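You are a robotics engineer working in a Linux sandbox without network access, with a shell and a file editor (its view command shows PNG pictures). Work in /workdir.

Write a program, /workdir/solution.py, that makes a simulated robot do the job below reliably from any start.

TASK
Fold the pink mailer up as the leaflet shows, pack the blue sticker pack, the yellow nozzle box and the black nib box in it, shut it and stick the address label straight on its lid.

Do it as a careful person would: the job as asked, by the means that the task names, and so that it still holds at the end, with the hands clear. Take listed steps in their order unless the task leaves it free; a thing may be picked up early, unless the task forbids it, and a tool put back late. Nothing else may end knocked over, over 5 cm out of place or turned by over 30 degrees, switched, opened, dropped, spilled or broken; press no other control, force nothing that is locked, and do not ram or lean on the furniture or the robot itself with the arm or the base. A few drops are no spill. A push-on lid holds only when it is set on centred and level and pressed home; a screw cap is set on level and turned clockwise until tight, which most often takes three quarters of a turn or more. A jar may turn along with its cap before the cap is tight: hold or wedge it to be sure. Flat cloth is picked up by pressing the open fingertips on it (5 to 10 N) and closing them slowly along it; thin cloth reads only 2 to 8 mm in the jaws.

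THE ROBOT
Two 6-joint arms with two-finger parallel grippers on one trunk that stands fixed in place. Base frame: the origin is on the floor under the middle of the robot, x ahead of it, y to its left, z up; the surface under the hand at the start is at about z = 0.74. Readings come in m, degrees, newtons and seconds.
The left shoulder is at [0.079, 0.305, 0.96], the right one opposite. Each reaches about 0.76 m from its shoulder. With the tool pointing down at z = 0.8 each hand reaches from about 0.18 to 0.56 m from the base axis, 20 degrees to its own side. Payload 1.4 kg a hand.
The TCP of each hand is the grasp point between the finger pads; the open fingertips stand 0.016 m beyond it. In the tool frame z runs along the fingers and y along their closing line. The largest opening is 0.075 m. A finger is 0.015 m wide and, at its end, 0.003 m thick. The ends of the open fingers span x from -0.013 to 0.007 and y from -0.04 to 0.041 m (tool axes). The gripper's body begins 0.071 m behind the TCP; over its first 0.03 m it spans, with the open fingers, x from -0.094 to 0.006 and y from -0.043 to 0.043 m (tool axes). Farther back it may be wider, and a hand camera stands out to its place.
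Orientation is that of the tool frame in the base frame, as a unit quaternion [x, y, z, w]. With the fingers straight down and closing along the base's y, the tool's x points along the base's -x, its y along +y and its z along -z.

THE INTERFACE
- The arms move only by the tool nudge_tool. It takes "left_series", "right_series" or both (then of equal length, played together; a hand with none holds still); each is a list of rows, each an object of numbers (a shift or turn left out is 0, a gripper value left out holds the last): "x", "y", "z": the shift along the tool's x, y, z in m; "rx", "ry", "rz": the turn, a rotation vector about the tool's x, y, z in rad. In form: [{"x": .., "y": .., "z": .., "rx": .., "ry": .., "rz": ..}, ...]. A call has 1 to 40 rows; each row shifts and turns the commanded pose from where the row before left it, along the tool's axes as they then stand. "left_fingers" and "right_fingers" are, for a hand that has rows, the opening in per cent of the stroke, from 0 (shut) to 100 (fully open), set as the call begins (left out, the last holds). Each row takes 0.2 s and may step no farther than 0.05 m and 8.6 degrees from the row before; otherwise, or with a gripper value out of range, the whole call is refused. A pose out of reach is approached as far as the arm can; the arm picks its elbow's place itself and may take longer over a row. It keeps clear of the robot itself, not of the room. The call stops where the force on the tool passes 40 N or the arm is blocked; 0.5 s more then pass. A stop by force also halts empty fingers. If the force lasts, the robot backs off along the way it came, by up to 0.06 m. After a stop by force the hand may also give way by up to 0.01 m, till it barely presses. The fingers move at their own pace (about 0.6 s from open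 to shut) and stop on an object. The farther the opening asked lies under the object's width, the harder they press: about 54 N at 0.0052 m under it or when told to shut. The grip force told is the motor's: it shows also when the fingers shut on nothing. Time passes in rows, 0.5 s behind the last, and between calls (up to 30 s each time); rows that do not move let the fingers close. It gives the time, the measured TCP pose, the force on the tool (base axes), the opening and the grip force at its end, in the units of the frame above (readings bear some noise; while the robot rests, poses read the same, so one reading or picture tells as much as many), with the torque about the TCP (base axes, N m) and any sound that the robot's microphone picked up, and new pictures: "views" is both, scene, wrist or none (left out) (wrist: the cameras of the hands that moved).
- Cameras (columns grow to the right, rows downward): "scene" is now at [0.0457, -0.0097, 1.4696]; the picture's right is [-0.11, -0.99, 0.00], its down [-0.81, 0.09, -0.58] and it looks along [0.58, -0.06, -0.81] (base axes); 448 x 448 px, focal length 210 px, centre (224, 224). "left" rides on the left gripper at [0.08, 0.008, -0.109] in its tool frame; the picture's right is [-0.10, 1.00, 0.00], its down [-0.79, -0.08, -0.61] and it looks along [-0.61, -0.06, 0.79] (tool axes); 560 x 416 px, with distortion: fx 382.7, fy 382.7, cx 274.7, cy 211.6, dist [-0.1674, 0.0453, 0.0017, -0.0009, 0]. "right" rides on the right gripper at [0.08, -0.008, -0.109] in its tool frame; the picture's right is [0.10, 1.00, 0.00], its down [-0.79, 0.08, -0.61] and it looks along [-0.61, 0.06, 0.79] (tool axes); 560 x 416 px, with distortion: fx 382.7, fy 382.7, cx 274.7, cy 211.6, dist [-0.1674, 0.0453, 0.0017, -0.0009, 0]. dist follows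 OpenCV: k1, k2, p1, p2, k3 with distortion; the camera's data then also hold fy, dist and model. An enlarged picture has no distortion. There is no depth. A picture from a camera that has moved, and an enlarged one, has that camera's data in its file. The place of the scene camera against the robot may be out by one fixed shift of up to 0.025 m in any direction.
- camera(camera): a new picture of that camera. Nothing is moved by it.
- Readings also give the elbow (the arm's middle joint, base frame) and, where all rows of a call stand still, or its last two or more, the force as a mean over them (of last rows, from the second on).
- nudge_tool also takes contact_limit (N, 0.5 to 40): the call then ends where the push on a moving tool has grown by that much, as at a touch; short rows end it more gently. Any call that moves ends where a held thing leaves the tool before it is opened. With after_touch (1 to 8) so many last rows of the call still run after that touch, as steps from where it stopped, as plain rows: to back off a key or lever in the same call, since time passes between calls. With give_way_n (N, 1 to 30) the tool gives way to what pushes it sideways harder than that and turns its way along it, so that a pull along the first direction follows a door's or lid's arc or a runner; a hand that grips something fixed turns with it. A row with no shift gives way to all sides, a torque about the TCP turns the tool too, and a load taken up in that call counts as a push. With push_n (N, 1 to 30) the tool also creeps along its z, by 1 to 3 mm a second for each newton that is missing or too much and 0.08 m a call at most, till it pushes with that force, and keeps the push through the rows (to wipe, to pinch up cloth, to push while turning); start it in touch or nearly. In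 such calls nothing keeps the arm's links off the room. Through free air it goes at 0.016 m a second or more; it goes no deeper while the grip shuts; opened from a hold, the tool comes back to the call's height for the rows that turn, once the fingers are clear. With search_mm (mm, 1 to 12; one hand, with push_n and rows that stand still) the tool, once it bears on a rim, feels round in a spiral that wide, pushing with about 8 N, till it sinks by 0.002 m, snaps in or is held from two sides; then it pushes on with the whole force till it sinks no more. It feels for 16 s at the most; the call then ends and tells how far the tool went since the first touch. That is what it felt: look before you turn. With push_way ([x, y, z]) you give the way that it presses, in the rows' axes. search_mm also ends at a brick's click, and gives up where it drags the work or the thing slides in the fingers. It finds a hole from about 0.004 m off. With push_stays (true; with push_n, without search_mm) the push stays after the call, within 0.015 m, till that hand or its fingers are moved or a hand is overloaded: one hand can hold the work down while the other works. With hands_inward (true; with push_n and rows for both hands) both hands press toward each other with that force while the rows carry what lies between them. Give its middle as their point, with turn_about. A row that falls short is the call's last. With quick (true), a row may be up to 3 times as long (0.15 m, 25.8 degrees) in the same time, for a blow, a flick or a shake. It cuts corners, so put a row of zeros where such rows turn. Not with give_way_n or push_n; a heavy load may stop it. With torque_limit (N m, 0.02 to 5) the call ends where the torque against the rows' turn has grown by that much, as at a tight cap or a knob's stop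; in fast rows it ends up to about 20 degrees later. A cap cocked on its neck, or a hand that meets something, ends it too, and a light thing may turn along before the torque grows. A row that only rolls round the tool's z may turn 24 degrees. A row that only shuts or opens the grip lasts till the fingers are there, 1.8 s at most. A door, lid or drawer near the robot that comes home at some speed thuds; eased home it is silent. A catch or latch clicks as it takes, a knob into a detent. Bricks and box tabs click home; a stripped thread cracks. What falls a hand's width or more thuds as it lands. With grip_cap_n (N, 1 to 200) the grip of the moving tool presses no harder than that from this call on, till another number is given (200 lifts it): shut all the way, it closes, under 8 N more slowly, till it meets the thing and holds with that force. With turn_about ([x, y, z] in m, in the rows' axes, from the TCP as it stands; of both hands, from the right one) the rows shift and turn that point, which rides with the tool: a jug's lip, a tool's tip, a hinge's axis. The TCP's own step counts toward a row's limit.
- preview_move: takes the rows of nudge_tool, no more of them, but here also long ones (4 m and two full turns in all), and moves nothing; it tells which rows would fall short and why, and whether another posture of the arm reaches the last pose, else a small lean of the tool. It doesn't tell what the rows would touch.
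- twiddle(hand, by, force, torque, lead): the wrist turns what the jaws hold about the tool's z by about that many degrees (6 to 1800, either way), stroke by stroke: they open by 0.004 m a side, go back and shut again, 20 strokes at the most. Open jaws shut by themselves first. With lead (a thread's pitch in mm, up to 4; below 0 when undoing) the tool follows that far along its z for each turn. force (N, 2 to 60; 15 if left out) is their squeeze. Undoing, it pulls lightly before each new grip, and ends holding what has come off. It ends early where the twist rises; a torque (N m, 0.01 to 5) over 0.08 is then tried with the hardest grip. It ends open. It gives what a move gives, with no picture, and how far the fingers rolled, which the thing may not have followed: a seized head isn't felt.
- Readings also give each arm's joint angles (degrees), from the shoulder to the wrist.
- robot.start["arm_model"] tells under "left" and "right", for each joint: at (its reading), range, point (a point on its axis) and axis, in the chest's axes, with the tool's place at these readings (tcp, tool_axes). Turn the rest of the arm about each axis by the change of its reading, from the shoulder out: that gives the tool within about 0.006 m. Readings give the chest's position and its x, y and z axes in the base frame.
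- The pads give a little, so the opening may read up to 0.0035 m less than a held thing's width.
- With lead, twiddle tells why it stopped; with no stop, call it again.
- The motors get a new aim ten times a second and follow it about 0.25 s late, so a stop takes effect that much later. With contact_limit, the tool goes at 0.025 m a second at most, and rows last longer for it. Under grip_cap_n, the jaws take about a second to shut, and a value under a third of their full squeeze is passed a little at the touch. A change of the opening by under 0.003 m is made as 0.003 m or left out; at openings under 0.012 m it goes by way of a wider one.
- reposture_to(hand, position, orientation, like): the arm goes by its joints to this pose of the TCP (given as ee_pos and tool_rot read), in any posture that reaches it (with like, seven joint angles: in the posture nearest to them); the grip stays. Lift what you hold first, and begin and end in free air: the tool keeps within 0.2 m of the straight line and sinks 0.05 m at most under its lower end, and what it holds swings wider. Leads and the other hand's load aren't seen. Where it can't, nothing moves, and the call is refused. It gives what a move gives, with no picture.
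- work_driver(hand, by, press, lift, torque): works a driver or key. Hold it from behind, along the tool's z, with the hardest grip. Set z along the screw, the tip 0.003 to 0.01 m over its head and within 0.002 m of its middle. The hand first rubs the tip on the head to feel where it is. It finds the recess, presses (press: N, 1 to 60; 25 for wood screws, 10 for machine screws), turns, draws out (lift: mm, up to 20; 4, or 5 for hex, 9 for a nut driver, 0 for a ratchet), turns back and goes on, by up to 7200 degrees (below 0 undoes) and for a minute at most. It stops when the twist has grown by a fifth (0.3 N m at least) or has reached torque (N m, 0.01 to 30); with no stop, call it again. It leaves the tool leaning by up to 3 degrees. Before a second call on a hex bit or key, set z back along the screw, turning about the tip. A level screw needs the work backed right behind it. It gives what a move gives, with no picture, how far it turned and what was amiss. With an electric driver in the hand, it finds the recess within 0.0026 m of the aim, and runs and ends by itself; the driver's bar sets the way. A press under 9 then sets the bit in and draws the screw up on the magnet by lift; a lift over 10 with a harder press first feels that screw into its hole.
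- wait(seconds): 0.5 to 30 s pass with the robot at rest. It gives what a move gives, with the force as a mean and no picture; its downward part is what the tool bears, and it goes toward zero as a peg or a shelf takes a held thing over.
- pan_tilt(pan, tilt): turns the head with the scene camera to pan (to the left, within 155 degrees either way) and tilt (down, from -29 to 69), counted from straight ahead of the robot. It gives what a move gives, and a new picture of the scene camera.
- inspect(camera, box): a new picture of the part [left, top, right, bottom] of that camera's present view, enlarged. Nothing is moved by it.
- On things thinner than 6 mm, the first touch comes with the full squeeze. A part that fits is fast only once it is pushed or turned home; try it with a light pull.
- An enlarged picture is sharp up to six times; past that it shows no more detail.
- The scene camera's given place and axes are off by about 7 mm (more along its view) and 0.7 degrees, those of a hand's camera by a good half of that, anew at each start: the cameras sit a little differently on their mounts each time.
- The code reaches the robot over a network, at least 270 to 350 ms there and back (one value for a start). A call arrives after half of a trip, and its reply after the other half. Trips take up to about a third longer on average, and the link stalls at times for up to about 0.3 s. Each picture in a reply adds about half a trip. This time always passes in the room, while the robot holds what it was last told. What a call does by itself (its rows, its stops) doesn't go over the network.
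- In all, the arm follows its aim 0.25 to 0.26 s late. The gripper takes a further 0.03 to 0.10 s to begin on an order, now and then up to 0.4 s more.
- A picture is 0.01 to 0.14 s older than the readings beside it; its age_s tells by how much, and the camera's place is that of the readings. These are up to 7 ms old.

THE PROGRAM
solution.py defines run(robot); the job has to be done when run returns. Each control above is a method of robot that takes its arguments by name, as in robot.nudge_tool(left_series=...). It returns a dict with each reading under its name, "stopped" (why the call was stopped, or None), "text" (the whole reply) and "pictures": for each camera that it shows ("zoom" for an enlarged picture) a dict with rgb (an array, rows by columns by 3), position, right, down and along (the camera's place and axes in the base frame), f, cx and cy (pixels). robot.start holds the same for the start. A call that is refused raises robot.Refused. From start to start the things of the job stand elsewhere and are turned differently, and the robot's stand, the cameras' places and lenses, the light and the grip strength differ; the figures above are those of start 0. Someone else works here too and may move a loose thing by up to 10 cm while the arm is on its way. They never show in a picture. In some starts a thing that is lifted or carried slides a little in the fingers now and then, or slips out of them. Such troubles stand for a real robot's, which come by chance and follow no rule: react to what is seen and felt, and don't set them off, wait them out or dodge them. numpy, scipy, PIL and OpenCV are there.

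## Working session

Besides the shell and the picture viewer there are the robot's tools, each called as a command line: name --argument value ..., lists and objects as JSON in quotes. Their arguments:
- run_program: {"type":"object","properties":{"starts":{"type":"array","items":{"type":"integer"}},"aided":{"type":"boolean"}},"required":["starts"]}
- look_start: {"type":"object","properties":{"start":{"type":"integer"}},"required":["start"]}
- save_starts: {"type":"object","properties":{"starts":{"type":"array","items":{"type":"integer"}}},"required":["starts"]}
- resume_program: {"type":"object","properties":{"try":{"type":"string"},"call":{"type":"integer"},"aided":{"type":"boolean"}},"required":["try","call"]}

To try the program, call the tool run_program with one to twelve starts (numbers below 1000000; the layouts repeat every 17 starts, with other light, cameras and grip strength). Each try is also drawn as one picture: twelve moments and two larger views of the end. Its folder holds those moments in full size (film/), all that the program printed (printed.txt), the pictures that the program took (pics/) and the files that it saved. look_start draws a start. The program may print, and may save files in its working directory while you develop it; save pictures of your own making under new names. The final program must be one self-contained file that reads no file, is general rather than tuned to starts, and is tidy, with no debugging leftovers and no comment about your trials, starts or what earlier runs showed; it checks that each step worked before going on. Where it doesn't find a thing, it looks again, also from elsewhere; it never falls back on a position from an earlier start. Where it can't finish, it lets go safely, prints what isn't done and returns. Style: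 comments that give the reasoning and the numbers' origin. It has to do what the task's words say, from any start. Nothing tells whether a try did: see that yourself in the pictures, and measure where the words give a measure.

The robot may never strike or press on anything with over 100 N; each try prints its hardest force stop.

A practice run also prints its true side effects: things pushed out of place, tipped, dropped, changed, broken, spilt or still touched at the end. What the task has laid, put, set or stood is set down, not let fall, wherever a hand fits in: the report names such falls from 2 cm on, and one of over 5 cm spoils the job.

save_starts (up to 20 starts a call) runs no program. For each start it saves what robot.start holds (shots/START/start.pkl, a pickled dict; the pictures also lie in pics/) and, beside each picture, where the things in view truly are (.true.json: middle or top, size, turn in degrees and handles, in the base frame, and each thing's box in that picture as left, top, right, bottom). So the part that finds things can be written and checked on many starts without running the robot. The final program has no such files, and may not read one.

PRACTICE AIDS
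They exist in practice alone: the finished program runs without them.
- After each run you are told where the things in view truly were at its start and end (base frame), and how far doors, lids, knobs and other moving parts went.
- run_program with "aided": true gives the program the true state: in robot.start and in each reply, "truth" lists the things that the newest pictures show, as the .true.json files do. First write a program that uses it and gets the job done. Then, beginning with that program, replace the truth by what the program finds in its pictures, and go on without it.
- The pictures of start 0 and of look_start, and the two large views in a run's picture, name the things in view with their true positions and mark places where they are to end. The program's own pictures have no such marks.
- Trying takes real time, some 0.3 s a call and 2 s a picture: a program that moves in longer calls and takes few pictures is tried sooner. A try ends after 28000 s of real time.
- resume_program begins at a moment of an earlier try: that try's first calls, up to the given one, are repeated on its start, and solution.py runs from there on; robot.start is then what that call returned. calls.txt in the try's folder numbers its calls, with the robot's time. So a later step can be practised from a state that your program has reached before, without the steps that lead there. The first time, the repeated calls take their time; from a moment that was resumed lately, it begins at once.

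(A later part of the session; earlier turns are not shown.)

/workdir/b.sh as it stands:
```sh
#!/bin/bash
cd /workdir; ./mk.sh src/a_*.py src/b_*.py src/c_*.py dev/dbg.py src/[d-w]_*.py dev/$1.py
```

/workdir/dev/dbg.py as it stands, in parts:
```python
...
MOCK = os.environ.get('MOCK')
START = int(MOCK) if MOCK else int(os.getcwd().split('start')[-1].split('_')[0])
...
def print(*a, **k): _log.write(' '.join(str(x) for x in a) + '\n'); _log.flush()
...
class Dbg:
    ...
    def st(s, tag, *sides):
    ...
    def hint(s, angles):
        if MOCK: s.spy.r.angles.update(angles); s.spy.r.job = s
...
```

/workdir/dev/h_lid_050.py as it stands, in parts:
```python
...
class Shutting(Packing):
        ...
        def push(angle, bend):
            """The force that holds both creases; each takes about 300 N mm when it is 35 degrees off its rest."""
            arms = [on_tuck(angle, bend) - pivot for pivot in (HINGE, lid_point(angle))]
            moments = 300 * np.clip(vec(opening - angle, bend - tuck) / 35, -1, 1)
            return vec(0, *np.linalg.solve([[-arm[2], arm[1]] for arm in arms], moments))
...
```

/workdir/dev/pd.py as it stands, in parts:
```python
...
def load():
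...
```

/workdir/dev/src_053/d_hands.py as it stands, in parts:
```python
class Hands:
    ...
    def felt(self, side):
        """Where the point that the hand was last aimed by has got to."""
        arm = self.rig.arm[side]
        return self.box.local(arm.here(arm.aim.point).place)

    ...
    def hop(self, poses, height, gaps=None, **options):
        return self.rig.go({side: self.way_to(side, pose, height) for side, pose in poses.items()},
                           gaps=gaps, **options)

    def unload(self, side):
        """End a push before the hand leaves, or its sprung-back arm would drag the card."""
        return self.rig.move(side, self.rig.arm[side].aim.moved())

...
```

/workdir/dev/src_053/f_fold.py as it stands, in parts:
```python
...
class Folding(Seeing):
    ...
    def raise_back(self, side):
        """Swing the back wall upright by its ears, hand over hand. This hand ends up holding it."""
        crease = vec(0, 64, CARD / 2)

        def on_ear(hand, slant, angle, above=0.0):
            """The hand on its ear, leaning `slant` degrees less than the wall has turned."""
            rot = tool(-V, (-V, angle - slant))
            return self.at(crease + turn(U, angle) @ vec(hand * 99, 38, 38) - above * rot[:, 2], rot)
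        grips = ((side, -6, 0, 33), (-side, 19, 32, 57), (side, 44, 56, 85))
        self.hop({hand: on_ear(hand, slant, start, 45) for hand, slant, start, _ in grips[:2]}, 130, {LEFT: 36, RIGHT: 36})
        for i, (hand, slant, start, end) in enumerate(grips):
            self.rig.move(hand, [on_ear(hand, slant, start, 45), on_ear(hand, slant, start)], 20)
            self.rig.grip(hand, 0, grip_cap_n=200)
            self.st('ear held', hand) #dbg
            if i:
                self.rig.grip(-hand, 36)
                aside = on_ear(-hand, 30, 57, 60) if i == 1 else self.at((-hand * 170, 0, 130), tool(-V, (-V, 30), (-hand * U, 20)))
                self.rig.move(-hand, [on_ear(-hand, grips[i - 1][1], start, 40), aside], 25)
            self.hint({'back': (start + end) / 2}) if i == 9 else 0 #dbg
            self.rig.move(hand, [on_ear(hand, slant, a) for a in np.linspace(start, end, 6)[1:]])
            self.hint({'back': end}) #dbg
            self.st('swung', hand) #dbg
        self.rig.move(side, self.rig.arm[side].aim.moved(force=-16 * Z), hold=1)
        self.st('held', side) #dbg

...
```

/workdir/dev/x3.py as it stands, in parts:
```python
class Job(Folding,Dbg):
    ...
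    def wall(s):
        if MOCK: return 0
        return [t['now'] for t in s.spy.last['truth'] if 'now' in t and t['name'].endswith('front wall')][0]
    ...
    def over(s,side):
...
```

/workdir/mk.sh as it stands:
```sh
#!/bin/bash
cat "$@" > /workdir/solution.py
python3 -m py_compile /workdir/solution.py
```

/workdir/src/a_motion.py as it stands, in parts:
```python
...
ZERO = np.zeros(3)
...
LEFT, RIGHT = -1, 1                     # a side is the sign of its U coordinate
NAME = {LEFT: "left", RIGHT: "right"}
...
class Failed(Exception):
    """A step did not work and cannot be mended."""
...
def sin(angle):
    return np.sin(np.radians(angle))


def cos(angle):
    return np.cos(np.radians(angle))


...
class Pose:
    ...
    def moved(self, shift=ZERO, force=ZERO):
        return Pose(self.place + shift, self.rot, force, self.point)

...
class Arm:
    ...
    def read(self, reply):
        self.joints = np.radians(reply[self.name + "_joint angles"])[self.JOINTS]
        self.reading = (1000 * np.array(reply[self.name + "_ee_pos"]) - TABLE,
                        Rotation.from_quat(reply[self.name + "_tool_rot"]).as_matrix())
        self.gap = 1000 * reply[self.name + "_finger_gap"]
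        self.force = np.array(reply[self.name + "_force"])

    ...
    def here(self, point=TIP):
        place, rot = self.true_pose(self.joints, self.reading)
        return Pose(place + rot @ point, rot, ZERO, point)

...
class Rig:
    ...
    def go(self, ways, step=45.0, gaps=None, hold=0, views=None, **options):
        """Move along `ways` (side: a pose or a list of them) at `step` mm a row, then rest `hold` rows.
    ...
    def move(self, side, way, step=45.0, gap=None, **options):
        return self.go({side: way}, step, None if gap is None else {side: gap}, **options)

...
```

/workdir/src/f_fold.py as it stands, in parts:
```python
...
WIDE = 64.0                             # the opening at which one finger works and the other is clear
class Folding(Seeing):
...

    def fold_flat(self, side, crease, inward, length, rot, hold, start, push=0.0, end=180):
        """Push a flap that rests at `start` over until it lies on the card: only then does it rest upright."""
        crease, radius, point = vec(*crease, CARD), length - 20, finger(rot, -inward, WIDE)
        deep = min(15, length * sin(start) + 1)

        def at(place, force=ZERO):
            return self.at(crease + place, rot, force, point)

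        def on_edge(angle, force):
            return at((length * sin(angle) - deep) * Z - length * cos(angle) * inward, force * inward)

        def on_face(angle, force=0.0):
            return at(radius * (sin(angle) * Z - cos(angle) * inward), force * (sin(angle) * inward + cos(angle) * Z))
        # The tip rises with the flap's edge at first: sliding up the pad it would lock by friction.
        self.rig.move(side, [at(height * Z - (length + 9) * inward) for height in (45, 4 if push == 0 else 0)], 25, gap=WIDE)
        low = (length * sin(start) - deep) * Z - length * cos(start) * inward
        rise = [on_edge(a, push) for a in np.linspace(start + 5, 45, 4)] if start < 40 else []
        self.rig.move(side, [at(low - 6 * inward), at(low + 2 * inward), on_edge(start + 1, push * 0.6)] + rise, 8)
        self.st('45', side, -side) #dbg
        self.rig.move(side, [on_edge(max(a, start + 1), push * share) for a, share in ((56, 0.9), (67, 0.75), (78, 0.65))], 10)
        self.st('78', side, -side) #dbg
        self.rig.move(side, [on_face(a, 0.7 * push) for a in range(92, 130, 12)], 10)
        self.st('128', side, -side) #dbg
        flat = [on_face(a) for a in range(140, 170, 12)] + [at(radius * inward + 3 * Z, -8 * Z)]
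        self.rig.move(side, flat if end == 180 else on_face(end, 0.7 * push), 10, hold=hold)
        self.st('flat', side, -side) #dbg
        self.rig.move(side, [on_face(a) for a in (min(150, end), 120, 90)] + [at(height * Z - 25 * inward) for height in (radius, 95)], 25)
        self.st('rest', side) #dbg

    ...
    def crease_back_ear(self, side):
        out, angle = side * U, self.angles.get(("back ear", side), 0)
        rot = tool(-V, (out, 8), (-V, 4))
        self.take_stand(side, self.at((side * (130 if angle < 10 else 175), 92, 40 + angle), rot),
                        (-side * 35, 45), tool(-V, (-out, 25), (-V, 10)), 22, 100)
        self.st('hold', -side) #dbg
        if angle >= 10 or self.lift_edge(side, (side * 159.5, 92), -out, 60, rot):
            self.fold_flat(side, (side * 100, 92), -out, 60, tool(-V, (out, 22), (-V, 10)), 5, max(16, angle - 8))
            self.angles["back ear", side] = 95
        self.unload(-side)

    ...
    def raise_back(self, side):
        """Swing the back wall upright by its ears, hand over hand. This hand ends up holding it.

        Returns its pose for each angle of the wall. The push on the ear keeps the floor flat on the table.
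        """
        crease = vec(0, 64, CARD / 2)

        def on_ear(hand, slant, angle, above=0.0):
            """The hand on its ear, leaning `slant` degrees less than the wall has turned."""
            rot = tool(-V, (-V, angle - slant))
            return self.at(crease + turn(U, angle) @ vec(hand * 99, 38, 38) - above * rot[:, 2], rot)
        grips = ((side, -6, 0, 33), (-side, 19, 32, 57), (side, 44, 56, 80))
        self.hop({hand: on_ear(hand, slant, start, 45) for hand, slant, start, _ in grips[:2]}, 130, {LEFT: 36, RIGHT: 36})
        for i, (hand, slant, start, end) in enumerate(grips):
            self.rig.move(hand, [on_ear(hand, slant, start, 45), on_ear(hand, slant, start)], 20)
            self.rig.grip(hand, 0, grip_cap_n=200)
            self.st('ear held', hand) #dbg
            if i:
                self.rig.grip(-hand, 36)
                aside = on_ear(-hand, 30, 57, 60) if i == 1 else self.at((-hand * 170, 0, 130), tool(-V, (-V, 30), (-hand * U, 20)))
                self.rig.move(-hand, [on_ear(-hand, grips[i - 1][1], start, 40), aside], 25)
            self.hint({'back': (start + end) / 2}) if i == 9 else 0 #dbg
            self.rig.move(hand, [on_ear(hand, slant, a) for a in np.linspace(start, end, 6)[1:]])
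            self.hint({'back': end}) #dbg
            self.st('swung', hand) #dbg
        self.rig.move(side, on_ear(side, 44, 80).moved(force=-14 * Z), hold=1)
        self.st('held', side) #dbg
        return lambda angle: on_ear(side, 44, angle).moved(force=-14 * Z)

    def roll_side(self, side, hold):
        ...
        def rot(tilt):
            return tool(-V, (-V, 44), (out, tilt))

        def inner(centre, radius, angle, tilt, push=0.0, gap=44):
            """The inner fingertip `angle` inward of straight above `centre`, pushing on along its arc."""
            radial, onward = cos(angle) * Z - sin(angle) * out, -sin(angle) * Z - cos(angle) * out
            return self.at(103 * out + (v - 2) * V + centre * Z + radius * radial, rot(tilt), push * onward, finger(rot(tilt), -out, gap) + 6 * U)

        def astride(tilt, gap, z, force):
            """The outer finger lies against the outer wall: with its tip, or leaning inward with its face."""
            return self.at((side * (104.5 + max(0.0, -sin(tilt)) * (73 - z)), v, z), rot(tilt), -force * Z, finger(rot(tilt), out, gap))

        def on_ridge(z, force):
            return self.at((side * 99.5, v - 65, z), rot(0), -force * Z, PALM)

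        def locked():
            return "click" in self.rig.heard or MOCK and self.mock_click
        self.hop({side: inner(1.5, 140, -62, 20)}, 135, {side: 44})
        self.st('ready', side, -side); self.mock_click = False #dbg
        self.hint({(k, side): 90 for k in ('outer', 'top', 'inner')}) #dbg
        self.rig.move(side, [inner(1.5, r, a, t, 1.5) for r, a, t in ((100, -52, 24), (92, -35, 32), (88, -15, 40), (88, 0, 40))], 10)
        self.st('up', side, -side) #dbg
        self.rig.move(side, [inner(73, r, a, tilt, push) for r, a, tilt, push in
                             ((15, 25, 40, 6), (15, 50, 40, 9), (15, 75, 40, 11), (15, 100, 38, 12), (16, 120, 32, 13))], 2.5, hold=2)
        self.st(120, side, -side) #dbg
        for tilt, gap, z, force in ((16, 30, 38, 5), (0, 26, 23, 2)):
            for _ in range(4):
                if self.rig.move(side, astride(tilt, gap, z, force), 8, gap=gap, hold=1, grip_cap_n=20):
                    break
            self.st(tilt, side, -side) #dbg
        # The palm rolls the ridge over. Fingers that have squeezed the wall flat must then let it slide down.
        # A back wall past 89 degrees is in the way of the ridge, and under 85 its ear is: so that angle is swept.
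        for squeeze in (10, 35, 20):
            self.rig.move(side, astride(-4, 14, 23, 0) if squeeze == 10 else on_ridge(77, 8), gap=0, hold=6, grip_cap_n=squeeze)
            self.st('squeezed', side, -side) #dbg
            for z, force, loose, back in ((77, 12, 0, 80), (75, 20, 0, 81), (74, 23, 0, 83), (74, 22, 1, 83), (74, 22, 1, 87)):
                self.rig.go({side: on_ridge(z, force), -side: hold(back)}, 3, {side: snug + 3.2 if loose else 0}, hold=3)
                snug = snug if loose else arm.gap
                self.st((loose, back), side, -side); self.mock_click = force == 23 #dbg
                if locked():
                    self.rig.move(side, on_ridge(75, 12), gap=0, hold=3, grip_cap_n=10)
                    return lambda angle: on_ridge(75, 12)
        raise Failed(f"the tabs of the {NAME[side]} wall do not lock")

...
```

resume_program --try "055_start7" --call 143 --aided true

```text
start 7: the program ran to its end; ended at 465 s after 40 calls; force stops 1, the hardest at 42 N; side effects: mo box right back ear is still touched; mo box left side is still touched; picture: runs/057_start7/film.png
truly, at the start (base frame, m): pink mailer middle [0.413, -0.044, 0.741], turned -105.0 degrees; blue sticker pack middle [0.563, -0.487, 0.756], turned 86.0 degrees; pink mailer inside top [0.417, -0.046, 0.743], turned -105.0 degrees; yellow nozzle box middle [0.478, -0.48, 0.756], turned 86.0 degrees; black nib box middle [0.648, -0.494, 0.756], turned 86.0 degrees; address label middle [0.404, 0.274, 0.815], turned -82.0 degrees; pink mailer right inner wall middle [0.356, -0.253, 0.741], turned to 0.0 degrees (shut 90.0, open 0.0); label feeder middle [0.442, 0.279, 0.777], turned -82.0 degrees; pink mailer right wall top middle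 [0.366, -0.216, 0.741], turned to 0.0 degrees (shut 90.0, open 0.0); pink mailer right front ear middle [0.284, -0.143, 0.741], turned to -0.0 degrees (shut 90.0, open 0.0); pink mailer right outer wall middle [0.377, -0.179, 0.741], turned to 0.0 degrees (shut 90.0, open 0.0); pink mailer right back ear middle [0.474, -0.194, 0.741], turned to 0.0 degrees (shut 90.0, open 0.0); pink mailer left inner wall middle [0.469, 0.164, 0.741], turned to 0.0 degrees (shut 90.0, open 0.0); pink mailer left front ear middle [0.352, 0.105, 0.741], turned to -0.0 degrees (shut 90.0, open 0.0); pink mailer front wall middle [0.317, -0.019, 0.741], turned to 0.0 degrees (shut 90.0, open 0.0); pink mailer left wall top middle [0.459, 0.127, 0.741], turned to 0.0 degrees (shut 90.0, open 0.0)
truly, at the end (base frame, m): pink mailer middle [0.353, -0.129, 0.741], turned -85.0 degrees; blue sticker pack middle [0.563, -0.487, 0.756], turned 86.0 degrees; pink mailer inside top [0.357, -0.128, 0.743], turned -85.0 degrees; yellow nozzle box middle [0.478, -0.48, 0.756], turned 86.0 degrees; black nib box middle [0.648, -0.494, 0.756], turned 86.0 degrees; address label middle [0.404, 0.274, 0.815], turned -82.0 degrees; pink mailer right back ear middle [0.4, -0.221, 0.778], turned to 98.2 degrees (shut 90.0, open 0.0); pink mailer left outer wall middle [0.344, -0.028, 0.777], turned to 93.3 degrees (shut 90.0, open 0.0); pink mailer right outer wall middle [0.364, -0.258, 0.765], turned to 41.8 degrees (shut 90.0, open 0.0); pink mailer left back ear middle [0.395, -0.047, 0.777], turned to 139.4 degrees (shut 90.0, open 0.0); pink mailer right wall top middle [0.366, -0.286, 0.792], turned to 14.6 degrees (shut 90.0, open 0.0); pink mailer right front ear middle [0.315, -0.231, 0.783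], turned to 93.0 degrees (shut 90.0, open 0.0); pink mailer left wall top middle [0.345, -0.031, 0.816], turned to 15.6 degrees (shut 90.0, open 0.0); pink mailer left front ear middle [0.298, -0.038, 0.783], turned to 100.9 degrees (shut 90.0, open 0.0); pink mailer right inner wall middle [0.368, -0.302, 0.826], turned to 9.4 degrees (shut 90.0, open 0.0); pink mailer right lid wing middle [0.44, -0.24, 0.875], turned to 0.1 degrees (shut 90.0, open 0.0)
truly, parts that move: pink mailer right inner wall turns from 90 (shut) to 0 (open) degrees: 0 at the start, 0 to 9.6 on the way, 9.4 at the end; pink mailer right wall top turns from 90 (shut) to 0 (open) degrees: 0 at the start, 0 to 14.8 on the way, 14.6 at the end; pink mailer right front ear turns from 90 (shut) to 0 (open) degrees: -0 at the start, -0 to 93.4 on the way, 93 at the end; pink mailer right outer wall turns from 90 (shut) to 0 (open) degrees: 0 at the start, 0 to 43.2 on the way, 41.8 at the end; pink mailer right back ear turns from 90 (shut) to 0 (open) degrees: 0 at the start, 0 to 98.4 on the way, 98.2 at the end; pink mailer left inner wall turns from 90 (shut) to 0 (open) degrees: 0 at the start, 0 to 19 on the way, 15.5 at the end; pink mailer left front ear turns from 90 (shut) to 0 (open) degrees: -0 at the start, -0 to 138.6 on the way, 100.9 at the end; pink mailer front wall turns from 90 (shut) to 0 (open) degrees: 0 at the start, 0 to 0 on the way, 0 at the end
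```

```bash
cd /workdir; cut -c1-170 runs/057*/log.txt
```

```text
resumed after raise the right side 0.30000000000001137
[146]earheld r(102,105,38.4)F(-1,0,2)g2 Rbe=89 |2,-2 y0 t0
[147]swung r(101,81,54.6)F(-1,1,9)g2 bW=31 |2,-2 y0 t0
[149]earheld l(-98,74,55.1)F(-3,-4,0)g2 Lbe=90 |2,-1 y0 t0
[152]swung l(-97,51,55.1)F(5,3,1)g2  |2,-3 y-1 t0
[154]earheld r(102,56,52.1)F(-1,1,0)g2  |2,-2 y-1 t0
[157]swung r(102,38,45.5)F(-0,-1,9)g2 bW=80 |2,0 y-1 t0
[158]held r(102,35,43.4)F(-0,-3,18)g2  |2,0 y-1 t0
[159]ready l(-225,22,70.9)F(0,-3,2)g44 r(102,35,43.4)F(1,-2,16)g2  |2,0 y-1 t0
[160]up l(-100,23,94.2)F(-4,-1,1)g44 r(102,35,43.4)F(-0,-2,16)g2 Li=19 Lo=85 Lt=15 |2,0 y-1 t0
[161]120 l(-129,1,25.0)F(0,1,-2)g44 r(102,35,43.4)F(-0,-1,15)g2 Lbe=95 Li=16 Lo=72 |3,-1 y0 t0
[162]16 l(-125,11,27.2)F(-10,-4,10)g32 r(108,37,43.3)F(2,2,12)g2 Lbe=149 Lfe=139 Lo=97 Rbe=92 |11,1 y0 t0
  !! 163 stopped in row 4 (left hand): the force on the tool passed its limit at 42 N 
[165]0 l(-129,17,20.6)F(-17,-5,10)g26 r(112,33,43.2)F(7,4,7)g2 Lbe=153 Lfe=130 Rbe=96 |20,-4 y1 t0
[166]squeezed l(-121,18,21.1)F(-8,-2,6)g1 r(112,33,43.3)F(6,4,7)g2 Lbe=150 Lfe=124 |20,-4 y2 t0
[167](0,80) l(-109,-46,71.7)F(-6,-0,8)g0 r(112,33,43.3)F(6,3,8)g2 Lfe=122 Lt=18 |20,-4 y2 t0
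[168](0,81) l(-112,-48,65.8)F(-6,-0,11)g0 r(112,32,42.7)F(7,5,7)g2 Lbe=147 Lfe=115 |20,-6 y2 t0
[169](0,83) l(-112,-49,65.2)F(-10,-3,15)g0 r(112,31,42.3)F(7,8,6)g2 Lbe=150 Lfe=112 |21,-7 y2 t0
[170](1,83) l(-113,-49,65.6)F(-7,-3,13)g4 r(112,30,42.2)F(6,6,6)g2 Lbe=146 Lfe=108 Lo=95 Lt=16 |21,-7 y3 t0
[171](1,87) l(-113,-49,65.6)F(-9,-3,13)g4 r(114,27,40.9)F(6,7,7)g2 Lfe=102 Lo=94 Ro=42 |22,-8 y2 t0
[172]squeezed l(-111,-49,67.5)F(-5,-1,0)g0 r(114,27,41.0)F(6,5,8)g2 Lbe=143 |23,-9 y3 t0
[173](0,80) l(-110,-50,67.8)F(-5,-2,1)g0 r(113,33,44.1)F(5,1,9)g2 Lbe=118 Lfe=106 Rbe=98 |23,-11 y4 t0
[174](0,81) l(-111,-51,66.4)F(-5,-5,13)g0 r(113,32,43.9)F(6,2,12)g2 Lbe=122 |23,-11 y4 t0
[175](0,83) l(-111,-51,65.7)F(-7,-6,17)g0 r(113,30,42.7)F(5,4,9)g2 Lbe=133 |23,-11 y4 t0
[176](1,83) l(-112,-51,65.9)F(-7,-6,18)g4 r(113,30,42.7)F(5,3,10)g2 Lbe=116 Lfe=101 |23,-11 y4 t0
[177](1,87) l(-113,-51,65.9)F(-7,-5,18)g4 r(113,27,40.9)F(7,5,8)g2 Lbe=140 |23,-11 y4 t0
[178]squeezed l(-110,-50,68.1)F(-5,-2,1)g0 r(114,27,41.0)F(8,5,7)g2 Lbe=147 |25,-12 y4 t0
[179](0,80) l(-111,-51,67.6)F(-2,-2,4)g0 r(112,31,44.2)F(5,0,8)g2 Lbe=118 Lfe=105 |23,-13 y4 t0
[180](0,81) l(-111,-52,66.0)F(-3,-1,13)g0 r(112,31,43.9)F(4,4,12)g2 Lbe=121 |23,-13 y5 t0
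[181](0,83) l(-112,-52,65.3)F(-4,-4,17)g0 r(112,30,43.2)F(6,3,10)g2 Lbe=129 |23,-13 y5 t0
[182](1,83) l(-113,-52,65.4)F(-3,-4,14)g4 r(112,29,43.1)F(7,2,10)g2 Lbe=115 Lfe=101 |23,-14 y5 t0
[183](1,87) l(-113,-52,65.3)F(-8,-7,17)g4 r(112,26,41.3)F(6,7,5)g2 Lbe=139 |23,-14 y5 t0
FAILED the tabs of the left wall do not lock
```

```bash
cd /workdir; python3 - <<'E'
import pickle,numpy as np
np.set_printoptions(precision=1,suppress=True,linewidth=200)
for r in ('056','057'):
  C=pickle.load(open('runs/%s_start7/calls.pkl'%r,'rb'))
  for c in C:
    if 159<=c['n']<=162:
        print(c['n'],c['r']['left_joint angles'],c['r']['left_ee_pos'],len(c['k']['left_series']),c['r']['stopped'])
        if c['n']==161 and r=='057':
            print(np.array([[1000*x['x'],1000*x['y'],1000*x['z'],57.3*x['rx'],57.3*x['ry'],57.3*x['rz']] for x in c['k']['left_series']]))
            print(c['r']['text'])
E
```

```text
159 [22.0, 11.2, 0.0, 149.1, -25.3, 90.2, 34.0] [0.3799, 0.145, 0.813] 5 None
160 [35.7, 22.1, 0.0, 143.2, -40.4, 89.8, 56.2] [0.3812, 0.0233, 0.8255] 15 None
161 [39.9, 25.5, 0.0, 138.7, -34.6, 97.1, 53.3] [0.3796, 0.0139, 0.8035] 17 None
162 [46.9, 30.8, 0.0, 123.0, -16.0, 112.5, 50.3] [0.3966, -0.0121, 0.7963] 5 stopped in row 5 (left hand): the held thing left the tool; the commanded pose is now the measured one
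159 [21.6, 12.0, 0.0, 148.0, -25.3, 89.9, 33.5] [0.3856, 0.1449, 0.8134] 5 None
160 [35.1, 22.7, 0.0, 142.0, -39.9, 89.1, 55.9] [0.3871, 0.0227, 0.826] 15 None
161 [39.0, 27.0, 0.0, 138.1, -24.2, 100.8, 50.0] [0.3642, 0.0514, 0.7671] 17 None
[[ 3.7 -1.1  1.2  0.1  0.6  0.1]
 [ 3.7 -1.1  1.3  0.1  0.6  0.1]
 [ 3.7 -1.1  1.3  0.1  0.6  0.1]
 [ 4.1  4.4  1.2 -1.   0.6  0.3]
 [ 4.1  4.3  1.2 -1.   0.6  0.3]
 [ 4.1  4.3  1.2 -1.   0.6  0.3]
 [ 3.2  7.1  1.4 -1.4  0.3  0.4]
 [ 3.2  7.1  1.4 -1.4  0.3  0.4]
 [ 3.3  7.1  1.4 -1.4  0.3  0.4]
 [ 0.9  6.3  1.  -1.6 -0.1  0.7]
 [ 1.   6.4  1.  -1.6 -0.1  0.8]
 [ 1.1  6.4  1.  -1.7 -0.1  0.8]
 [-0.8  4.  -0.3 -2.1 -0.4  1.6]
 [-0.7  4.2 -0.3 -2.2 -0.3  1.6]
 [-0.6  4.3 -0.4 -2.2 -0.3  1.7]
 [ 0.   0.   0.   0.   0.   0. ]
 [ 0.   0.   0.   0.   0.   0. ]]
t: 422.8
left_ee_pos: [0.3642, 0.0514, 0.7671]
left_tool_rot: [-0.122, 0.931, -0.17, 0.3]
left_force: [1.3, -0.3, -1.6]
left_mean force: [1.24, 0.52, 1.11]
left_wrist_torque: [-0.1, -0.05, 0.04]
left_finger_gap: 0.044
left_gripper_force: 0.0
left_joint angles: [39.0, 27.0, 0.0, 138.1, -24.2, 100.8, 50.0]
left_elbow: [0.1689, 0.212, 1.1949]
right_ee_pos: [0.3955, -0.2116, 0.7893]
right_tool_rot: [-0.007, 0.958, 0.006, 0.288]
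right_force: [-0.7, 0.3, 15.3]
right_mean force: [-2.24, -0.44, 15.88]
right_wrist_torque: [-0.12, -0.27, 0.01]
right_finger_gap: 0.002
right_gripper_force: 58.1
right_joint angles: [17.1, 17.0, 0.0, 138.4, -8.0, 98.5, 13.8]
right_elbow: [0.1531, -0.2709, 1.2119]
left joints allow a turn about the tool's z of: [170.0, -60.0]
chest position: [-0.0002, 0.0002, 0.96]
chest axes: [[1.0, 0.0, 0.0003], [0.0, 1.0, -0.0001], [-0.0003, 0.0001, 1.0]]
head pan, tilt: [0.0, 57.1]
162 [47.2, 30.5, 0.0, 124.1, -8.7, 111.6, 49.1] [0.3707, 0.0094, 0.776] 5 None
```

```bash
cd /workdir; python3 - <<'E'
p='src/f_fold.py'; s=open(p).read()
old=s[s.index("        self.hop({side: inner(1.5, 140, -62, 20)}"):s.index("        for tilt, gap, z, force in ((16, 30")]
new='''        R0 = 34 if (side == LEFT) == (START == 7) else 22 #dbg
        for reach in (R0, R0 + 8, R0 + 16):
            self.hop({side: inner(1.5, 140, -62, 20)}, 135, {side: 44})
            self.st('ready', side, -side); self.mock_click = False #dbg
            self.hint({(k, side): 90 for k in ('outer', 'top', 'inner')}) #dbg
            self.rig.move(side, [inner(1.5, reach + r, a, tilt, 1.5)
                                 for r, a, tilt in ((80, -52, 24), (74, -35, 32), (70, -15, 40), (70, 0, 40))], 10)
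            self.st('up', side, -side) #dbg
            for way in (((1, 25, 40, 110), (1, 50, 40, 155), (0.9, 75, 40, 190)), ((0.85, 100, 38, 210), (0.85, 120, 32, 230))):
                self.rig.move(side, [inner(73, share * reach, a, tilt, moment / reach) for share, a, tilt, moment in way], reach / 8, hold=1)
                self.st(way[-1][1], side, -side) #dbg
            # A tip that has slipped off the ridge springs outward past the wall.
            if self.felt(side) @ out < 103 or MOCK:
                break
            self.unload(side) if False else self.rig.move(side, arm.here().moved(self.box.rot @ (50 * out + 30 * Z)))
        else:
            raise Failed(f"the {NAME[side]} inner wall does not fold")
'''
s=s.replace(old,new)
s=s.replace("(side, 44, 56, 80))","(side, 44, 56, 85))").replace("on_ear(side, 44, 80).moved","on_ear(side, 44, 85).moved")
s=s.replace("((77, 12, 0, 80), (75, 20, 0, 81), (74, 23, 0, 83), (74, 22, 1, 83), (74, 22, 1, 87))","((77, 12, 0, 84), (75, 20, 0, 84), (74, 23, 0, 84), (74, 22, 1, 84), (74, 22, 1, 80), (74, 22, 1, 88))")
s=s.replace("self.unload(side) if False else ","")
open(p,'w').write(s)
E
./b.sh x5; Q=1 python3 dev/mock.py 7 376,-106,0 2>&1 | grep -v "^[a-z]" | cut -c1-180
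```

```text
(no output)
```

resume_program --try "055_start7" --call 143 --aided true

```text
start 7: the program ran to its end; ended at 525 s after 70 calls; force stops 0; side effects: mo box right side is still touched; mo box left side is still touched; mo box left inner is still touched; mo box right roll is still touched; mo box left roll is still touched; picture: runs/058_start7/film.png
truly, at the start (base frame, m): pink mailer middle [0.413, -0.044, 0.741], turned -105.0 degrees; blue sticker pack middle [0.563, -0.487, 0.756], turned 86.0 degrees; pink mailer inside top [0.417, -0.046, 0.743], turned -105.0 degrees; yellow nozzle box middle [0.478, -0.48, 0.756], turned 86.0 degrees; black nib box middle [0.648, -0.494, 0.756], turned 86.0 degrees; address label middle [0.404, 0.274, 0.815], turned -82.0 degrees; pink mailer right inner wall middle [0.356, -0.253, 0.741], turned to 0.0 degrees (shut 90.0, open 0.0); label feeder middle [0.442, 0.279, 0.777], turned -82.0 degrees; pink mailer right wall top middle [0.366, -0.216, 0.741], turned to 0.0 degrees (shut 90.0, open 0.0); pink mailer right front ear middle [0.284, -0.143, 0.741], turned to -0.0 degrees (shut 90.0, open 0.0); pink mailer right outer wall middle [0.377, -0.179, 0.741], turned to 0.0 degrees (shut 90.0, open 0.0); pink mailer right back ear middle [0.474, -0.194, 0.741], turned to 0.0 degrees (shut 90.0, open 0.0); pink mailer left inner wall middle [0.469, 0.164, 0.741], turned to 0.0 degrees (shut 90.0, open 0.0); pink mailer left front ear middle [0.352, 0.105, 0.741], turned to -0.0 degrees (shut 90.0, open 0.0); pink mailer front wall middle [0.317, -0.019, 0.741], turned to 0.0 degrees (shut 90.0, open 0.0); pink mailer left wall top middle [0.459, 0.127, 0.741], turned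 to 0.0 degrees (shut 90.0, open 0.0)
truly, at the end (base frame, m): pink mailer middle [0.372, -0.108, 0.741], turned -91.0 degrees; blue sticker pack middle [0.563, -0.487, 0.756], turned 86.0 degrees; pink mailer inside top [0.376, -0.108, 0.743], turned -91.0 degrees; black nib box middle [0.648, -0.494, 0.756], turned 86.0 degrees; address label middle [0.404, 0.274, 0.815], turned -82.0 degrees; pink mailer left outer wall middle [0.373, -0.004, 0.777], turned to 89.7 degrees (shut 90.0, open 0.0); pink mailer left inner wall middle [0.373, -0.011, 0.778], turned to 94.4 degrees (shut 90.0, open 0.0); pink mailer right back ear middle [0.407, -0.209, 0.777], turned to 89.5 degrees (shut 90.0, open 0.0); pink mailer right inner wall middle [0.371, -0.197, 0.779], turned to 79.7 degrees (shut 90.0, open 0.0); pink mailer right outer wall middle [0.37, -0.212, 0.777], turned to 89.1 degrees (shut 90.0, open 0.0); pink mailer left back ear middle [0.41, -0.008, 0.777], turned to 89.6 degrees (shut 90.0, open 0.0); pink mailer left wall top middle [0.373, -0.008, 0.813], turned to 86.0 degrees (shut 90.0, open 0.0); pink mailer right wall top middle [0.37, -0.209, 0.813], turned to 86.8 degrees (shut 90.0, open 0.0); pink mailer left front ear middle [0.337, -0.007, 0.777], turned to 89.6 degrees (shut 90.0, open 0.0); pink mailer right front ear middle [0.334, -0.208, 0.777], turned to 89.5 degrees (shut 90.0, open 0.0); pink mailer back wall middle [0.438, -0.109, 0.777], turned to 87.3 degrees (shut 90.0, open 0.0)
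truly, parts that move: pink mailer right inner wall turns from 90 (shut) to 0 (open) degrees: 0 at the start, 0 to 84.5 on the way, 79.7 at the end; pink mailer right wall top turns from 90 (shut) to 0 (open) degrees: 0 at the start, 0 to 98.7 on the way, 86.8 at the end; pink mailer right front ear turns from 90 (shut) to 0 (open) degrees: -0 at the start, -0 to 93.4 on the way, 89.5 at the end; pink mailer right outer wall turns from 90 (shut) to 0 (open) degrees: 0 at the start, 0 to 90.4 on the way, 89.1 at the end; pink mailer right back ear turns from 90 (shut) to 0 (open) degrees: 0 at the start, 0 to 94.9 on the way, 89.5 at the end; pink mailer left inner wall turns from 90 (shut) to 0 (open) degrees: 0 at the start, 0 to 110.5 on the way, 94.4 at the end; pink mailer left front ear turns from 90 (shut) to 0 (open) degrees: -0 at the start, -0 to 100.2 on the way, 89.6 at the end; pink mailer front wall turns from 90 (shut) to 0 (open) degrees: 0 at the start, 0 to 87.6 on the way, 87.6 at the end
```

resume_program --try "055_start9" --call 75 --aided true

```text
start 9: the program ran to its end; ended at 323 s after 53 calls; force stops 0; side effects: none; picture: runs/059_start9/film.png
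truly, at the start (base frame, m): pink mailer middle [0.432, -0.023, 0.741], turned -64.0 degrees; blue sticker pack middle [0.521, -0.464, 0.756], turned -101.0 degrees; pink mailer inside top [0.435, -0.022, 0.743], turned -64.0 degrees; yellow nozzle box middle [0.605, -0.48, 0.756], turned -101.0 degrees; black nib box middle [0.438, -0.447, 0.756], turned -101.0 degrees; address label middle [0.372, 0.33, 0.815], turned -106.0 degrees; label feeder middle [0.409, 0.319, 0.777], turned -106.0 degrees; pink mailer left inner wall middle [0.339, 0.172, 0.741], turned to 0.0 degrees (shut 90.0, open 0.0); pink mailer left wall top middle [0.355, 0.137, 0.741], turned to 0.0 degrees (shut 90.0, open 0.0); order goods board middle [0.521, -0.464, 0.744], turned -101.0 degrees; pink mailer left outer wall middle [0.372, 0.102, 0.741], turned to 0.0 degrees (shut 90.0, open 0.0); pink mailer left back ear middle [0.465, 0.135, 0.741], turned to 0.0 degrees (shut 90.0, open 0.0); pink mailer left front ear middle [0.288, 0.05, 0.741], turned to -0.0 degrees (shut 90.0, open 0.0); pink mailer left lid wing middle [0.559, 0.169, 0.741], turned to 0.0 degrees (shut 90.0, open 0.0)
truly, at the end (base frame, m): pink mailer middle [0.385, -0.083, 0.741], turned -95.0 degrees; blue sticker pack middle [0.521, -0.464, 0.756], turned -101.0 degrees; pink mailer inside top [0.389, -0.083, 0.743], turned -95.0 degrees; yellow nozzle box middle [0.605, -0.48, 0.756], turned -101.0 degrees; black nib box middle [0.438, -0.447, 0.756], turned -101.0 degrees; address label middle [0.372, 0.33, 0.815], turned -106.0 degrees; label feeder middle [0.409, 0.319, 0.777], turned -106.0 degrees; pink mailer right inner wall middle [0.368, -0.298, 0.742], turned to -0.1 degrees (shut 90.0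, open 0.0); order goods board middle [0.521, -0.464, 0.744], turned -101.0 degrees; pink mailer right wall top middle [0.371, -0.26, 0.742], turned to -0.1 degrees (shut 90.0, open 0.0); pink mailer right outer wall middle [0.374, -0.222, 0.742], turned to 0.1 degrees (shut 90.0, open 0.0); pink mailer right front ear middle [0.336, -0.178, 0.78], turned to 92.3 degrees (shut 90.0, open 0.0); pink mailer right back ear middle [0.472, -0.219, 0.742], turned to 0.3 degrees (shut 90.0, open 0.0)
truly, parts that move: pink mailer left inner wall turns from 90 (shut) to 0 (open) degrees: 0 at the start, -0.1 to 0 on the way, -0 at the end; pink mailer left wall top turns from 90 (shut) to 0 (open) degrees: 0 at the start, 0 to 0.1 on the way, -0 at the end; pink mailer left outer wall turns from 90 (shut) to 0 (open) degrees: 0 at the start, 0 to 0.5 on the way, 0 at the end; pink mailer left back ear turns from 90 (shut) to 0 (open) degrees: 0 at the start, 0 to 55.9 on the way, 18.1 at the end; pink mailer left front ear turns from 90 (shut) to 0 (open) degrees: -0 at the start, -4.3 to 172 on the way, 94.9 at the end; pink mailer left lid wing turns from 90 (shut) to 0 (open) degrees: 0 at the start, 0 to 0.3 on the way, 0.3 at the end; pink mailer right front ear turns from 90 (shut) to 0 (open) degrees: -0 at the start, -4.3 to 172 on the way, 92.3 at the end; pink mailer right outer wall turns from 90 (shut) to 0 (open) degrees: 0 at the start, 0 to 0.2 on the way, 0.1 at the end
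```

```bash
cd /workdir; stat -c '%w %y %n' runs/05[89]*/log.txt | cut -c12-19,47-55,72-; cut -c1-150 runs/058*/log.txt
```

```text
04:14:53 04:23:11 runs/058_start7/log.txt
04:25:34 04:37:26 runs/059_start9/log.txt
resumed after raise the right side 0.30000000000001137
[146]earheld r(102,105,38.4)F(-1,0,2)g2 Rbe=89 |2,-2 y0 t0
[147]swung r(101,81,54.6)F(-0,-0,11)g2 bW=31 |2,-2 y0 t0
[149]earheld l(-99,74,55.3)F(-0,-0,1)g2 Lbe=90 |2,-1 y0 t0
[152]swung l(-97,51,54.8)F(-0,-0,1)g2  |2,-2 y-1 t0
[154]earheld r(101,56,52.8)F(-0,2,1)g2  |2,-2 y-1 t0
[157]swung r(101,38,43.9)F(-1,1,4)g2 bW=85 |1,3 y-1 t0
[158]held r(102,34,41.4)F(-0,2,9)g2  |1,3 y-1 t1
[159]ready l(-225,21,70.6)F(0,-0,2)g44 r(102,34,41.3)F(-1,1,9)g2  |1,3 y-1 t1
[160]up l(-100,22,110.1)F(-4,-1,1)g44 r(102,34,41.3)F(-1,1,10)g2 Lo=81 Lt=15 |1,3 y-1 t1
[161]75 l(-72,19,81.3)F(-0,-1,5)g44 r(102,34,41.3)F(-1,3,9)g2 Li=36 Lo=90 Lt=46 |1,3 y-1 t0
[162]120 l(-76,22,63.6)F(1,-1,7)g44 r(103,34,41.3)F(-1,2,9)g2 Lbe=95 Lfe=100 Li=58 Lt=59 |1,3 y-1 t0
[163]16 l(-105,21,36.9)F(-2,-1,4)g28 r(103,34,41.3)F(-1,0,10)g2 Lbe=90 Lfe=89 Li=73 Lo=89 Lt=79 |2,3 y-1 t0
[164]0 l(-103,24,25.2)F(-2,-1,3)g26 r(103,34,41.3)F(-1,1,9)g2 Li=85 |2,3 y-1 t0
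[165]squeezed l(-101,26,26.3)F(-3,-2,1)g19 r(103,34,41.2)F(-1,0,10)g2 Lfe=92 Li=96 Lo=90 Lt=74 |1,4 y-1 t0
[166](0,84) l(-97,-40,80.4)F(4,2,17)g16 r(103,34,41.3)F(-2,-4,14)g2 Lfe=90 Li=99 |1,4 y-1 t0
[167](0,84) l(-98,-41,78.9)F(-1,-2,25)g16 r(103,34,41.3)F(-0,-3,13)g2  |1,4 y-1 t0
[168](0,84) l(-100,-42,75.9)F(-0,-1,27)g16 r(103,34,41.3)F(-1,-2,13)g2  |1,4 y-1 t0
[169](1,84) l(-99,-41,77.0)F(-2,-3,27)g19 r(103,35,41.3)F(-1,-3,13)g2  |1,4 y-1 t0
[170](1,80) l(-99,-41,77.0)F(-1,-3,26)g19 r(103,36,42.8)F(-2,-3,12)g2  |1,4 y-1 t0
[171](1,88) l(-99,-41,77.1)F(-0,-3,26)g19 r(102,30,38.1)F(0,-2,12)g2 Li=97 |1,4 y-1 t0
[172]squeezed l(-98,-40,81.2)F(-4,-4,13)g9 r(102,30,38.1)F(0,-0,14)g2 Li=110 Lt=70 |2,4 y-1 t0
[173](0,84) l(-99,-40,80.8)F(1,1,17)g8 r(103,33,40.6)F(-1,-3,14)g2  |2,4 y-1 t0
[174](0,84) l(-100,-41,78.7)F(-2,-2,26)g8 r(103,33,40.6)F(-1,-2,11)g2  |2,4 y-1 t0
[175](0,84) l(-102,-42,76.5)F(-2,-2,27)g8 r(103,33,40.6)F(-1,-3,11)g2  |2,4 y-1 t0
[176](1,84) l(-100,-41,76.9)F(-2,-3,27)g12 r(103,33,40.6)F(-1,-1,12)g2  |2,4 y-1 t0
[177](1,80) l(-100,-41,76.9)F(-2,-3,28)g12 r(102,36,42.6)F(1,-3,10)g2  |2,4 y-1 t0
[178](1,88) l(-100,-41,76.9)F(-1,-4,27)g12 r(102,29,38.7)F(-1,3,6)g2  |2,4 y-1 t0
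[179]squeezed l(-99,-39,81.1)F(-4,-5,15)g9 r(102,29,38.7)F(-0,2,7)g2  |2,4 y-1 t0
[180](0,84) l(-99,-40,80.7)F(1,0,17)g9 r(104,33,40.7)F(-1,0,7)g2  |2,4 y-1 t0
[181](0,84) l(-100,-41,78.8)F(-2,-2,25)g9 r(104,33,40.6)F(-2,1,7)g2  |2,4 y-1 t0
[182](0,84) l(-101,-42,76.4)F(-2,-2,27)g9 r(104,33,40.6)F(-1,1,7)g2  |2,4 y-1 t0
  !! 183 heard: click, click
[183](1,84) l(-100,-41,76.8)F(-1,-3,26)g12 r(104,33,40.6)F(-0,1,7)g2 Li=97 Lt=82 |2,4 y-1 t0
[186]letgo l(-99,-40,79.2)F(1,0,15)g9 r(102,34,41.7)F(-0,-1,1)g40 Li=95 Lt=86 |2,4 y-1 t0
[187]ready r(230,25,65.3)F(1,-1,3)g44 l(-99,-40,79.2)F(0,-0,14)g9 bW=87 fW=88 |2,4 y-1 t0
[188]up r(104,24,92.5)F(1,0,-1)g44 l(-99,-40,79.2)F(1,0,14)g9 Ro=86 |2,4 y-1 t0
[189]75 r(85,22,75.2)F(0,3,4)g44 l(-99,-40,79.1)F(0,-0,14)g9 Rbe=92 Ri=19 Ro=90 Rt=67 |2,4 y-1 t0
[190]120 r(91,23,61.2)F(-1,-4,8)g44 l(-99,-40,79.2)F(0,-0,15)g9 Rbe=90 Rfe=90 Ri=31 Ro=89 Rt=99 |2,4 y-1 t0
[191]16 r(107,27,36.6)F(1,-1,2)g30 l(-99,-40,79.1)F(0,0,13)g9 Ri=50 |2,4 y-1 t0
[192]0 r(107,30,24.9)F(2,-5,9)g26 l(-99,-40,79.3)F(-0,-1,14)g9 Ri=64 |2,4 y-1 t0
[193]squeezed r(102,31,25.2)F(1,-6,8)g26 l(-98,-40,79.2)F(-1,-1,15)g9 Ri=66 Rt=97 |2,4 y-1 t0
[194](0,84) r(98,-35,79.2)F(-2,-4,13)g25 l(-98,-40,79.2)F(-0,-2,14)g9  |2,4 y-1 t0
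[195](0,84) r(98,-36,77.5)F(1,-5,24)g25 l(-98,-40,79.1)F(-0,-0,14)g9  |2,4 y-1 t0
[196](0,84) r(99,-37,75.0)F(-0,-3,25)g25 l(-98,-40,79.1)F(0,-1,15)g9  |2,4 y-1 t0
[197](1,84) r(98,-37,75.2)F(-3,-4,25)g28 l(-98,-40,78.9)F(-0,-0,15)g9 Ri=62 Rt=98 |2,4 y-1 t0
[198](1,80) r(98,-37,75.2)F(-3,-4,24)g28 l(-98,-40,78.9)F(0,-1,15)g9  |2,4 y-1 t0
[199](1,88) r(98,-37,75.1)F(-3,-5,25)g28 l(-98,-40,78.9)F(-1,0,14)g9  |2,4 y-1 t0
[200]squeezed r(98,-33,79.1)F(4,-6,14)g22 l(-98,-40,78.9)F(-1,-1,16)g9 Ri=76 Rt=89 |2,5 y-1 t0
[201](0,84) r(99,-34,78.8)F(1,-3,16)g22 l(-98,-40,78.7)F(-0,-1,14)g9 Ri=79 Rt=87 |2,5 y-1 t0
[202](0,84) r(99,-36,76.1)F(3,-5,26)g21 l(-98,-40,78.9)F(-1,-1,15)g9  |2,5 y-1 t0
[203](0,84) r(99,-37,74.9)F(5,-7,35)g21 l(-98,-40,78.8)F(-1,-1,14)g9 Ri=81 |2,5 y-1 t0
[204](1,84) r(100,-36,74.8)F(1,-8,28)g24 l(-98,-40,78.8)F(-2,-1,14)g9  |2,5 y-1 t0
[205](1,80) r(100,-36,74.8)F(1,-7,29)g24 l(-98,-40,78.9)F(-1,-1,14)g9  |2,5 y-1 t0
[206](1,88) r(100,-36,74.8)F(1,-6,28)g24 l(-98,-40,78.9)F(-1,-1,15)g9  |2,5 y-1 t0
[207]squeezed r(97,-33,79.8)F(2,1,8)g21 l(-98,-40,78.9)F(-0,-0,15)g9 Ri=84 Ro=90 Rt=83 |2,5 y-1 t0
[208](0,84) r(98,-33,79.4)F(-0,2,10)g21 l(-98,-40,78.9)F(-0,-1,16)g9  |2,5 y-1 t0
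[209](0,84) r(100,-35,76.8)F(2,-3,25)g21 l(-98,-40,78.7)F(0,-0,15)g9  |2,5 y-1 t0
[210](0,84) r(101,-37,74.7)F(2,-3,30)g21 l(-98,-40,78.7)F(-0,0,14)g9 Rt=84 |2,5 y-1 t0
[211](1,84) r(100,-35,75.7)F(1,-3,25)g24 l(-98,-39,78.8)F(-1,-0,15)g9 Ri=82 |2,5 y-1 t0
[212](1,80) r(100,-35,75.5)F(-1,-4,25)g24 l(-98,-39,78.8)F(-0,0,15)g9 Rt=86 |2,5 y-1 t0
[213](1,88) r(100,-35,75.5)F(0,-3,23)g24 l(-98,-39,78.8)F(0,-1,15)g9 Ri=80 |2,5 y-1 t0
FAILED the tabs of the right wall do not lock
```

```bash
cd /workdir; cut -c1-150 runs/059*/log.txt | grep -v "hop\|128\|rest"
```

```text
resumed after fold the right front ear 0.39999999999997726
[78]hold r(39,44,1.0)F(1,3,14)g0 
[80]touch l(-167,91,-0.9)F(2,4,7)g64 
[81]22 l(-150,93,17.5)F(-5,-0,-1)g65 r(39,44,1.0)F(1,2,12)g0 Lbe=15
[82]top l(-131,93,47.1)F(-9,-8,4)g65 r(39,44,1.0)F(0,2,10)g0 Lbe=51
[85]45 l(-147,90,31.5)F(-1,-0,-2)g64 r(39,44,1.1)F(0,1,10)g0 Lbe=30
[86]78 l(-127,89,49.9)F(-8,-4,7)g64 r(39,44,1.1)F(-1,1,11)g0 Lbe=56
[88]flat l(-123,94,0.2)F(-16,2,11)g66 r(49,40,0.4)F(7,-1,19)g0 Lbe=-0 |18,-3 y-5 t0
[92]look 
    seen [372. -78.] y-4.4 moved [13. -1.] share 0.81 back earL:17
[95]hold r(40,49,1.2)F(-1,3,12)g0 
[97]45 l(-143,90,32.3)F(0,0,-2)g64 r(40,49,1.2)F(-1,2,11)g0 
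[98]78 l(-113,92,51.0)F(-1,-3,-0)g64 r(40,49,1.2)F(-1,2,10)g0 
[100]flat l(-65,87,4.0)F(0,4,4)g64 r(40,49,1.2)F(-0,2,11)g0 
[104]look 
    seen [372. -78.] y-4.4 moved [-0. -0.] share 0.82 back earL:18
[107]hold r(40,45,0.9)F(-0,2,14)g0 
[109]45 l(-144,92,33.2)F(-1,-3,-1)g64 r(39,45,0.8)F(1,1,14)g0 
[110]78 l(-114,91,51.7)F(-2,-5,0)g64 r(39,45,0.8)F(1,1,14)g0 
[112]flat l(-66,87,4.4)F(-3,-4,3)g64 r(39,45,0.8)F(1,1,14)g0 
[116]look 
    seen [372. -77.] y-4.4 moved [-1.  0.] share 0.81 back earL:18
[119]hold r(41,45,1.0)F(0,1,13)g0 
[121]45 l(-144,92,32.6)F(-2,-0,-2)g64 r(40,45,1.1)F(-1,1,12)g0 
[122]78 l(-115,92,51.5)F(-3,-9,0)g64 r(40,45,1.1)F(-0,1,11)g0 
[124]flat l(-68,87,4.5)F(-1,-1,2)g64 r(40,45,1.1)F(-0,1,12)g0 
    seen [372. -77.] y-4.4 moved [-0. -0.] share 0.81 back earL:18
FAILED the left back ear panel is not folded
```

```bash
cd /workdir; python3 - <<'E'
p='src/f_fold.py'; s=open(p).read()
old=s[s.index("        deep = min(15, length * sin(start) + 1)"):s.index("        self.st('45', side, -side) #dbg")]
new='''        # The fingertip lies under the flap, 15 mm down the slanting pad from where the edge touches.
        under = min(15, length * sin(start) + 1) * ((rot[:, 2] @ inward) / -rot[2, 2] * inward - Z)

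        def at(place, force=ZERO):
            return self.at(crease + place, rot, force, point)

        def on_edge(angle, force, short=0.0):
            return at(under + length * sin(angle) * Z - (length * cos(angle) + short) * inward, force * inward)

        def on_face(angle, force=0.0):
            return at(radius * (sin(angle) * Z - cos(angle) * inward), force * (sin(angle) * inward + cos(angle) * Z))
        self.rig.move(side, [on_edge(start, 0, 14).moved(40 * Z), on_edge(start, 0, 14)], 25, gap=WIDE)
        # The tip rises with the flap's edge at first: sliding up the pad it would lock by friction.
        rise = [on_edge(a, push) for a in np.linspace(start + 5, 45, 4)] if start < 40 else []
        self.rig.move(side, [on_edge(start, 0, -1), on_edge(start + 1, 0.6 * push)] + rise, 8)
'''
s=s.replace(old,new)
s=s.replace("rot, hold, start, push=0.0, end=180)","rot, hold, start, push, end=180)").replace("5, max(16, angle - 8))","5, max(16, angle - 8), 3)")
s=s.replace("        R0 = 34 if (side == LEFT) == (START == 7) else 22 #dbg\n","").replace("for reach in (R0, R0 + 8, R0 + 16):","for reach in (36, 44):")
s=s.replace("((16, 30, 38, 5), (0, 26, 23, 2))","((14, 32, 42, 3), (0, 26, 30, 1))")
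old=s[s.index("        # The palm rolls the ridge over."):s.index("        raise Failed(f\"the tabs")]
new='''        for _ in range(4):
            # A hard squeeze lays the inner wall flat. Leaning inward, it also lifts a wall whose tabs drag on the floor.
            self.rig.move(side, astride(-8, 18, 29, 0), 8, gap=0, hold=6, grip_cap_n=50)
            self.st('squeezed', side, -side) #dbg
            # Then the fingers only just keep it over the slots, as their friction would bear the palm's push.
            self.rig.move(side, astride(0, 9, 27, 0), gap=0, hold=2, grip_cap_n=4)
            self.st('eased', side, -side) #dbg
            for z, force, gap in ((78, 10, 0), (76, 18, 0), (74, 24, 0), (74, 24, 12), (74, 24, 0)):
                self.rig.go({side: on_ridge(z, force), -side: hold(84)}, 3, {side: gap}, hold=3)
                self.st(gap, side, -side); self.mock_click = force == 24 #dbg
                if locked():
                    self.rig.move(side, on_ridge(75, 12), gap=0, hold=3, grip_cap_n=10)
                    return lambda angle: on_ridge(75, 12)
            self.rig.move(side, on_ridge(83, 0), gap=18, hold=1)
'''
s=s.replace(old,new)
open(p,'w').write(s)
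E
./b.sh x5; Q=1 python3 dev/mock.py 7 376,-106,0 2>&1 | grep -v "^[a-z]" | cut -c1-180
```

```text
(no output)
```

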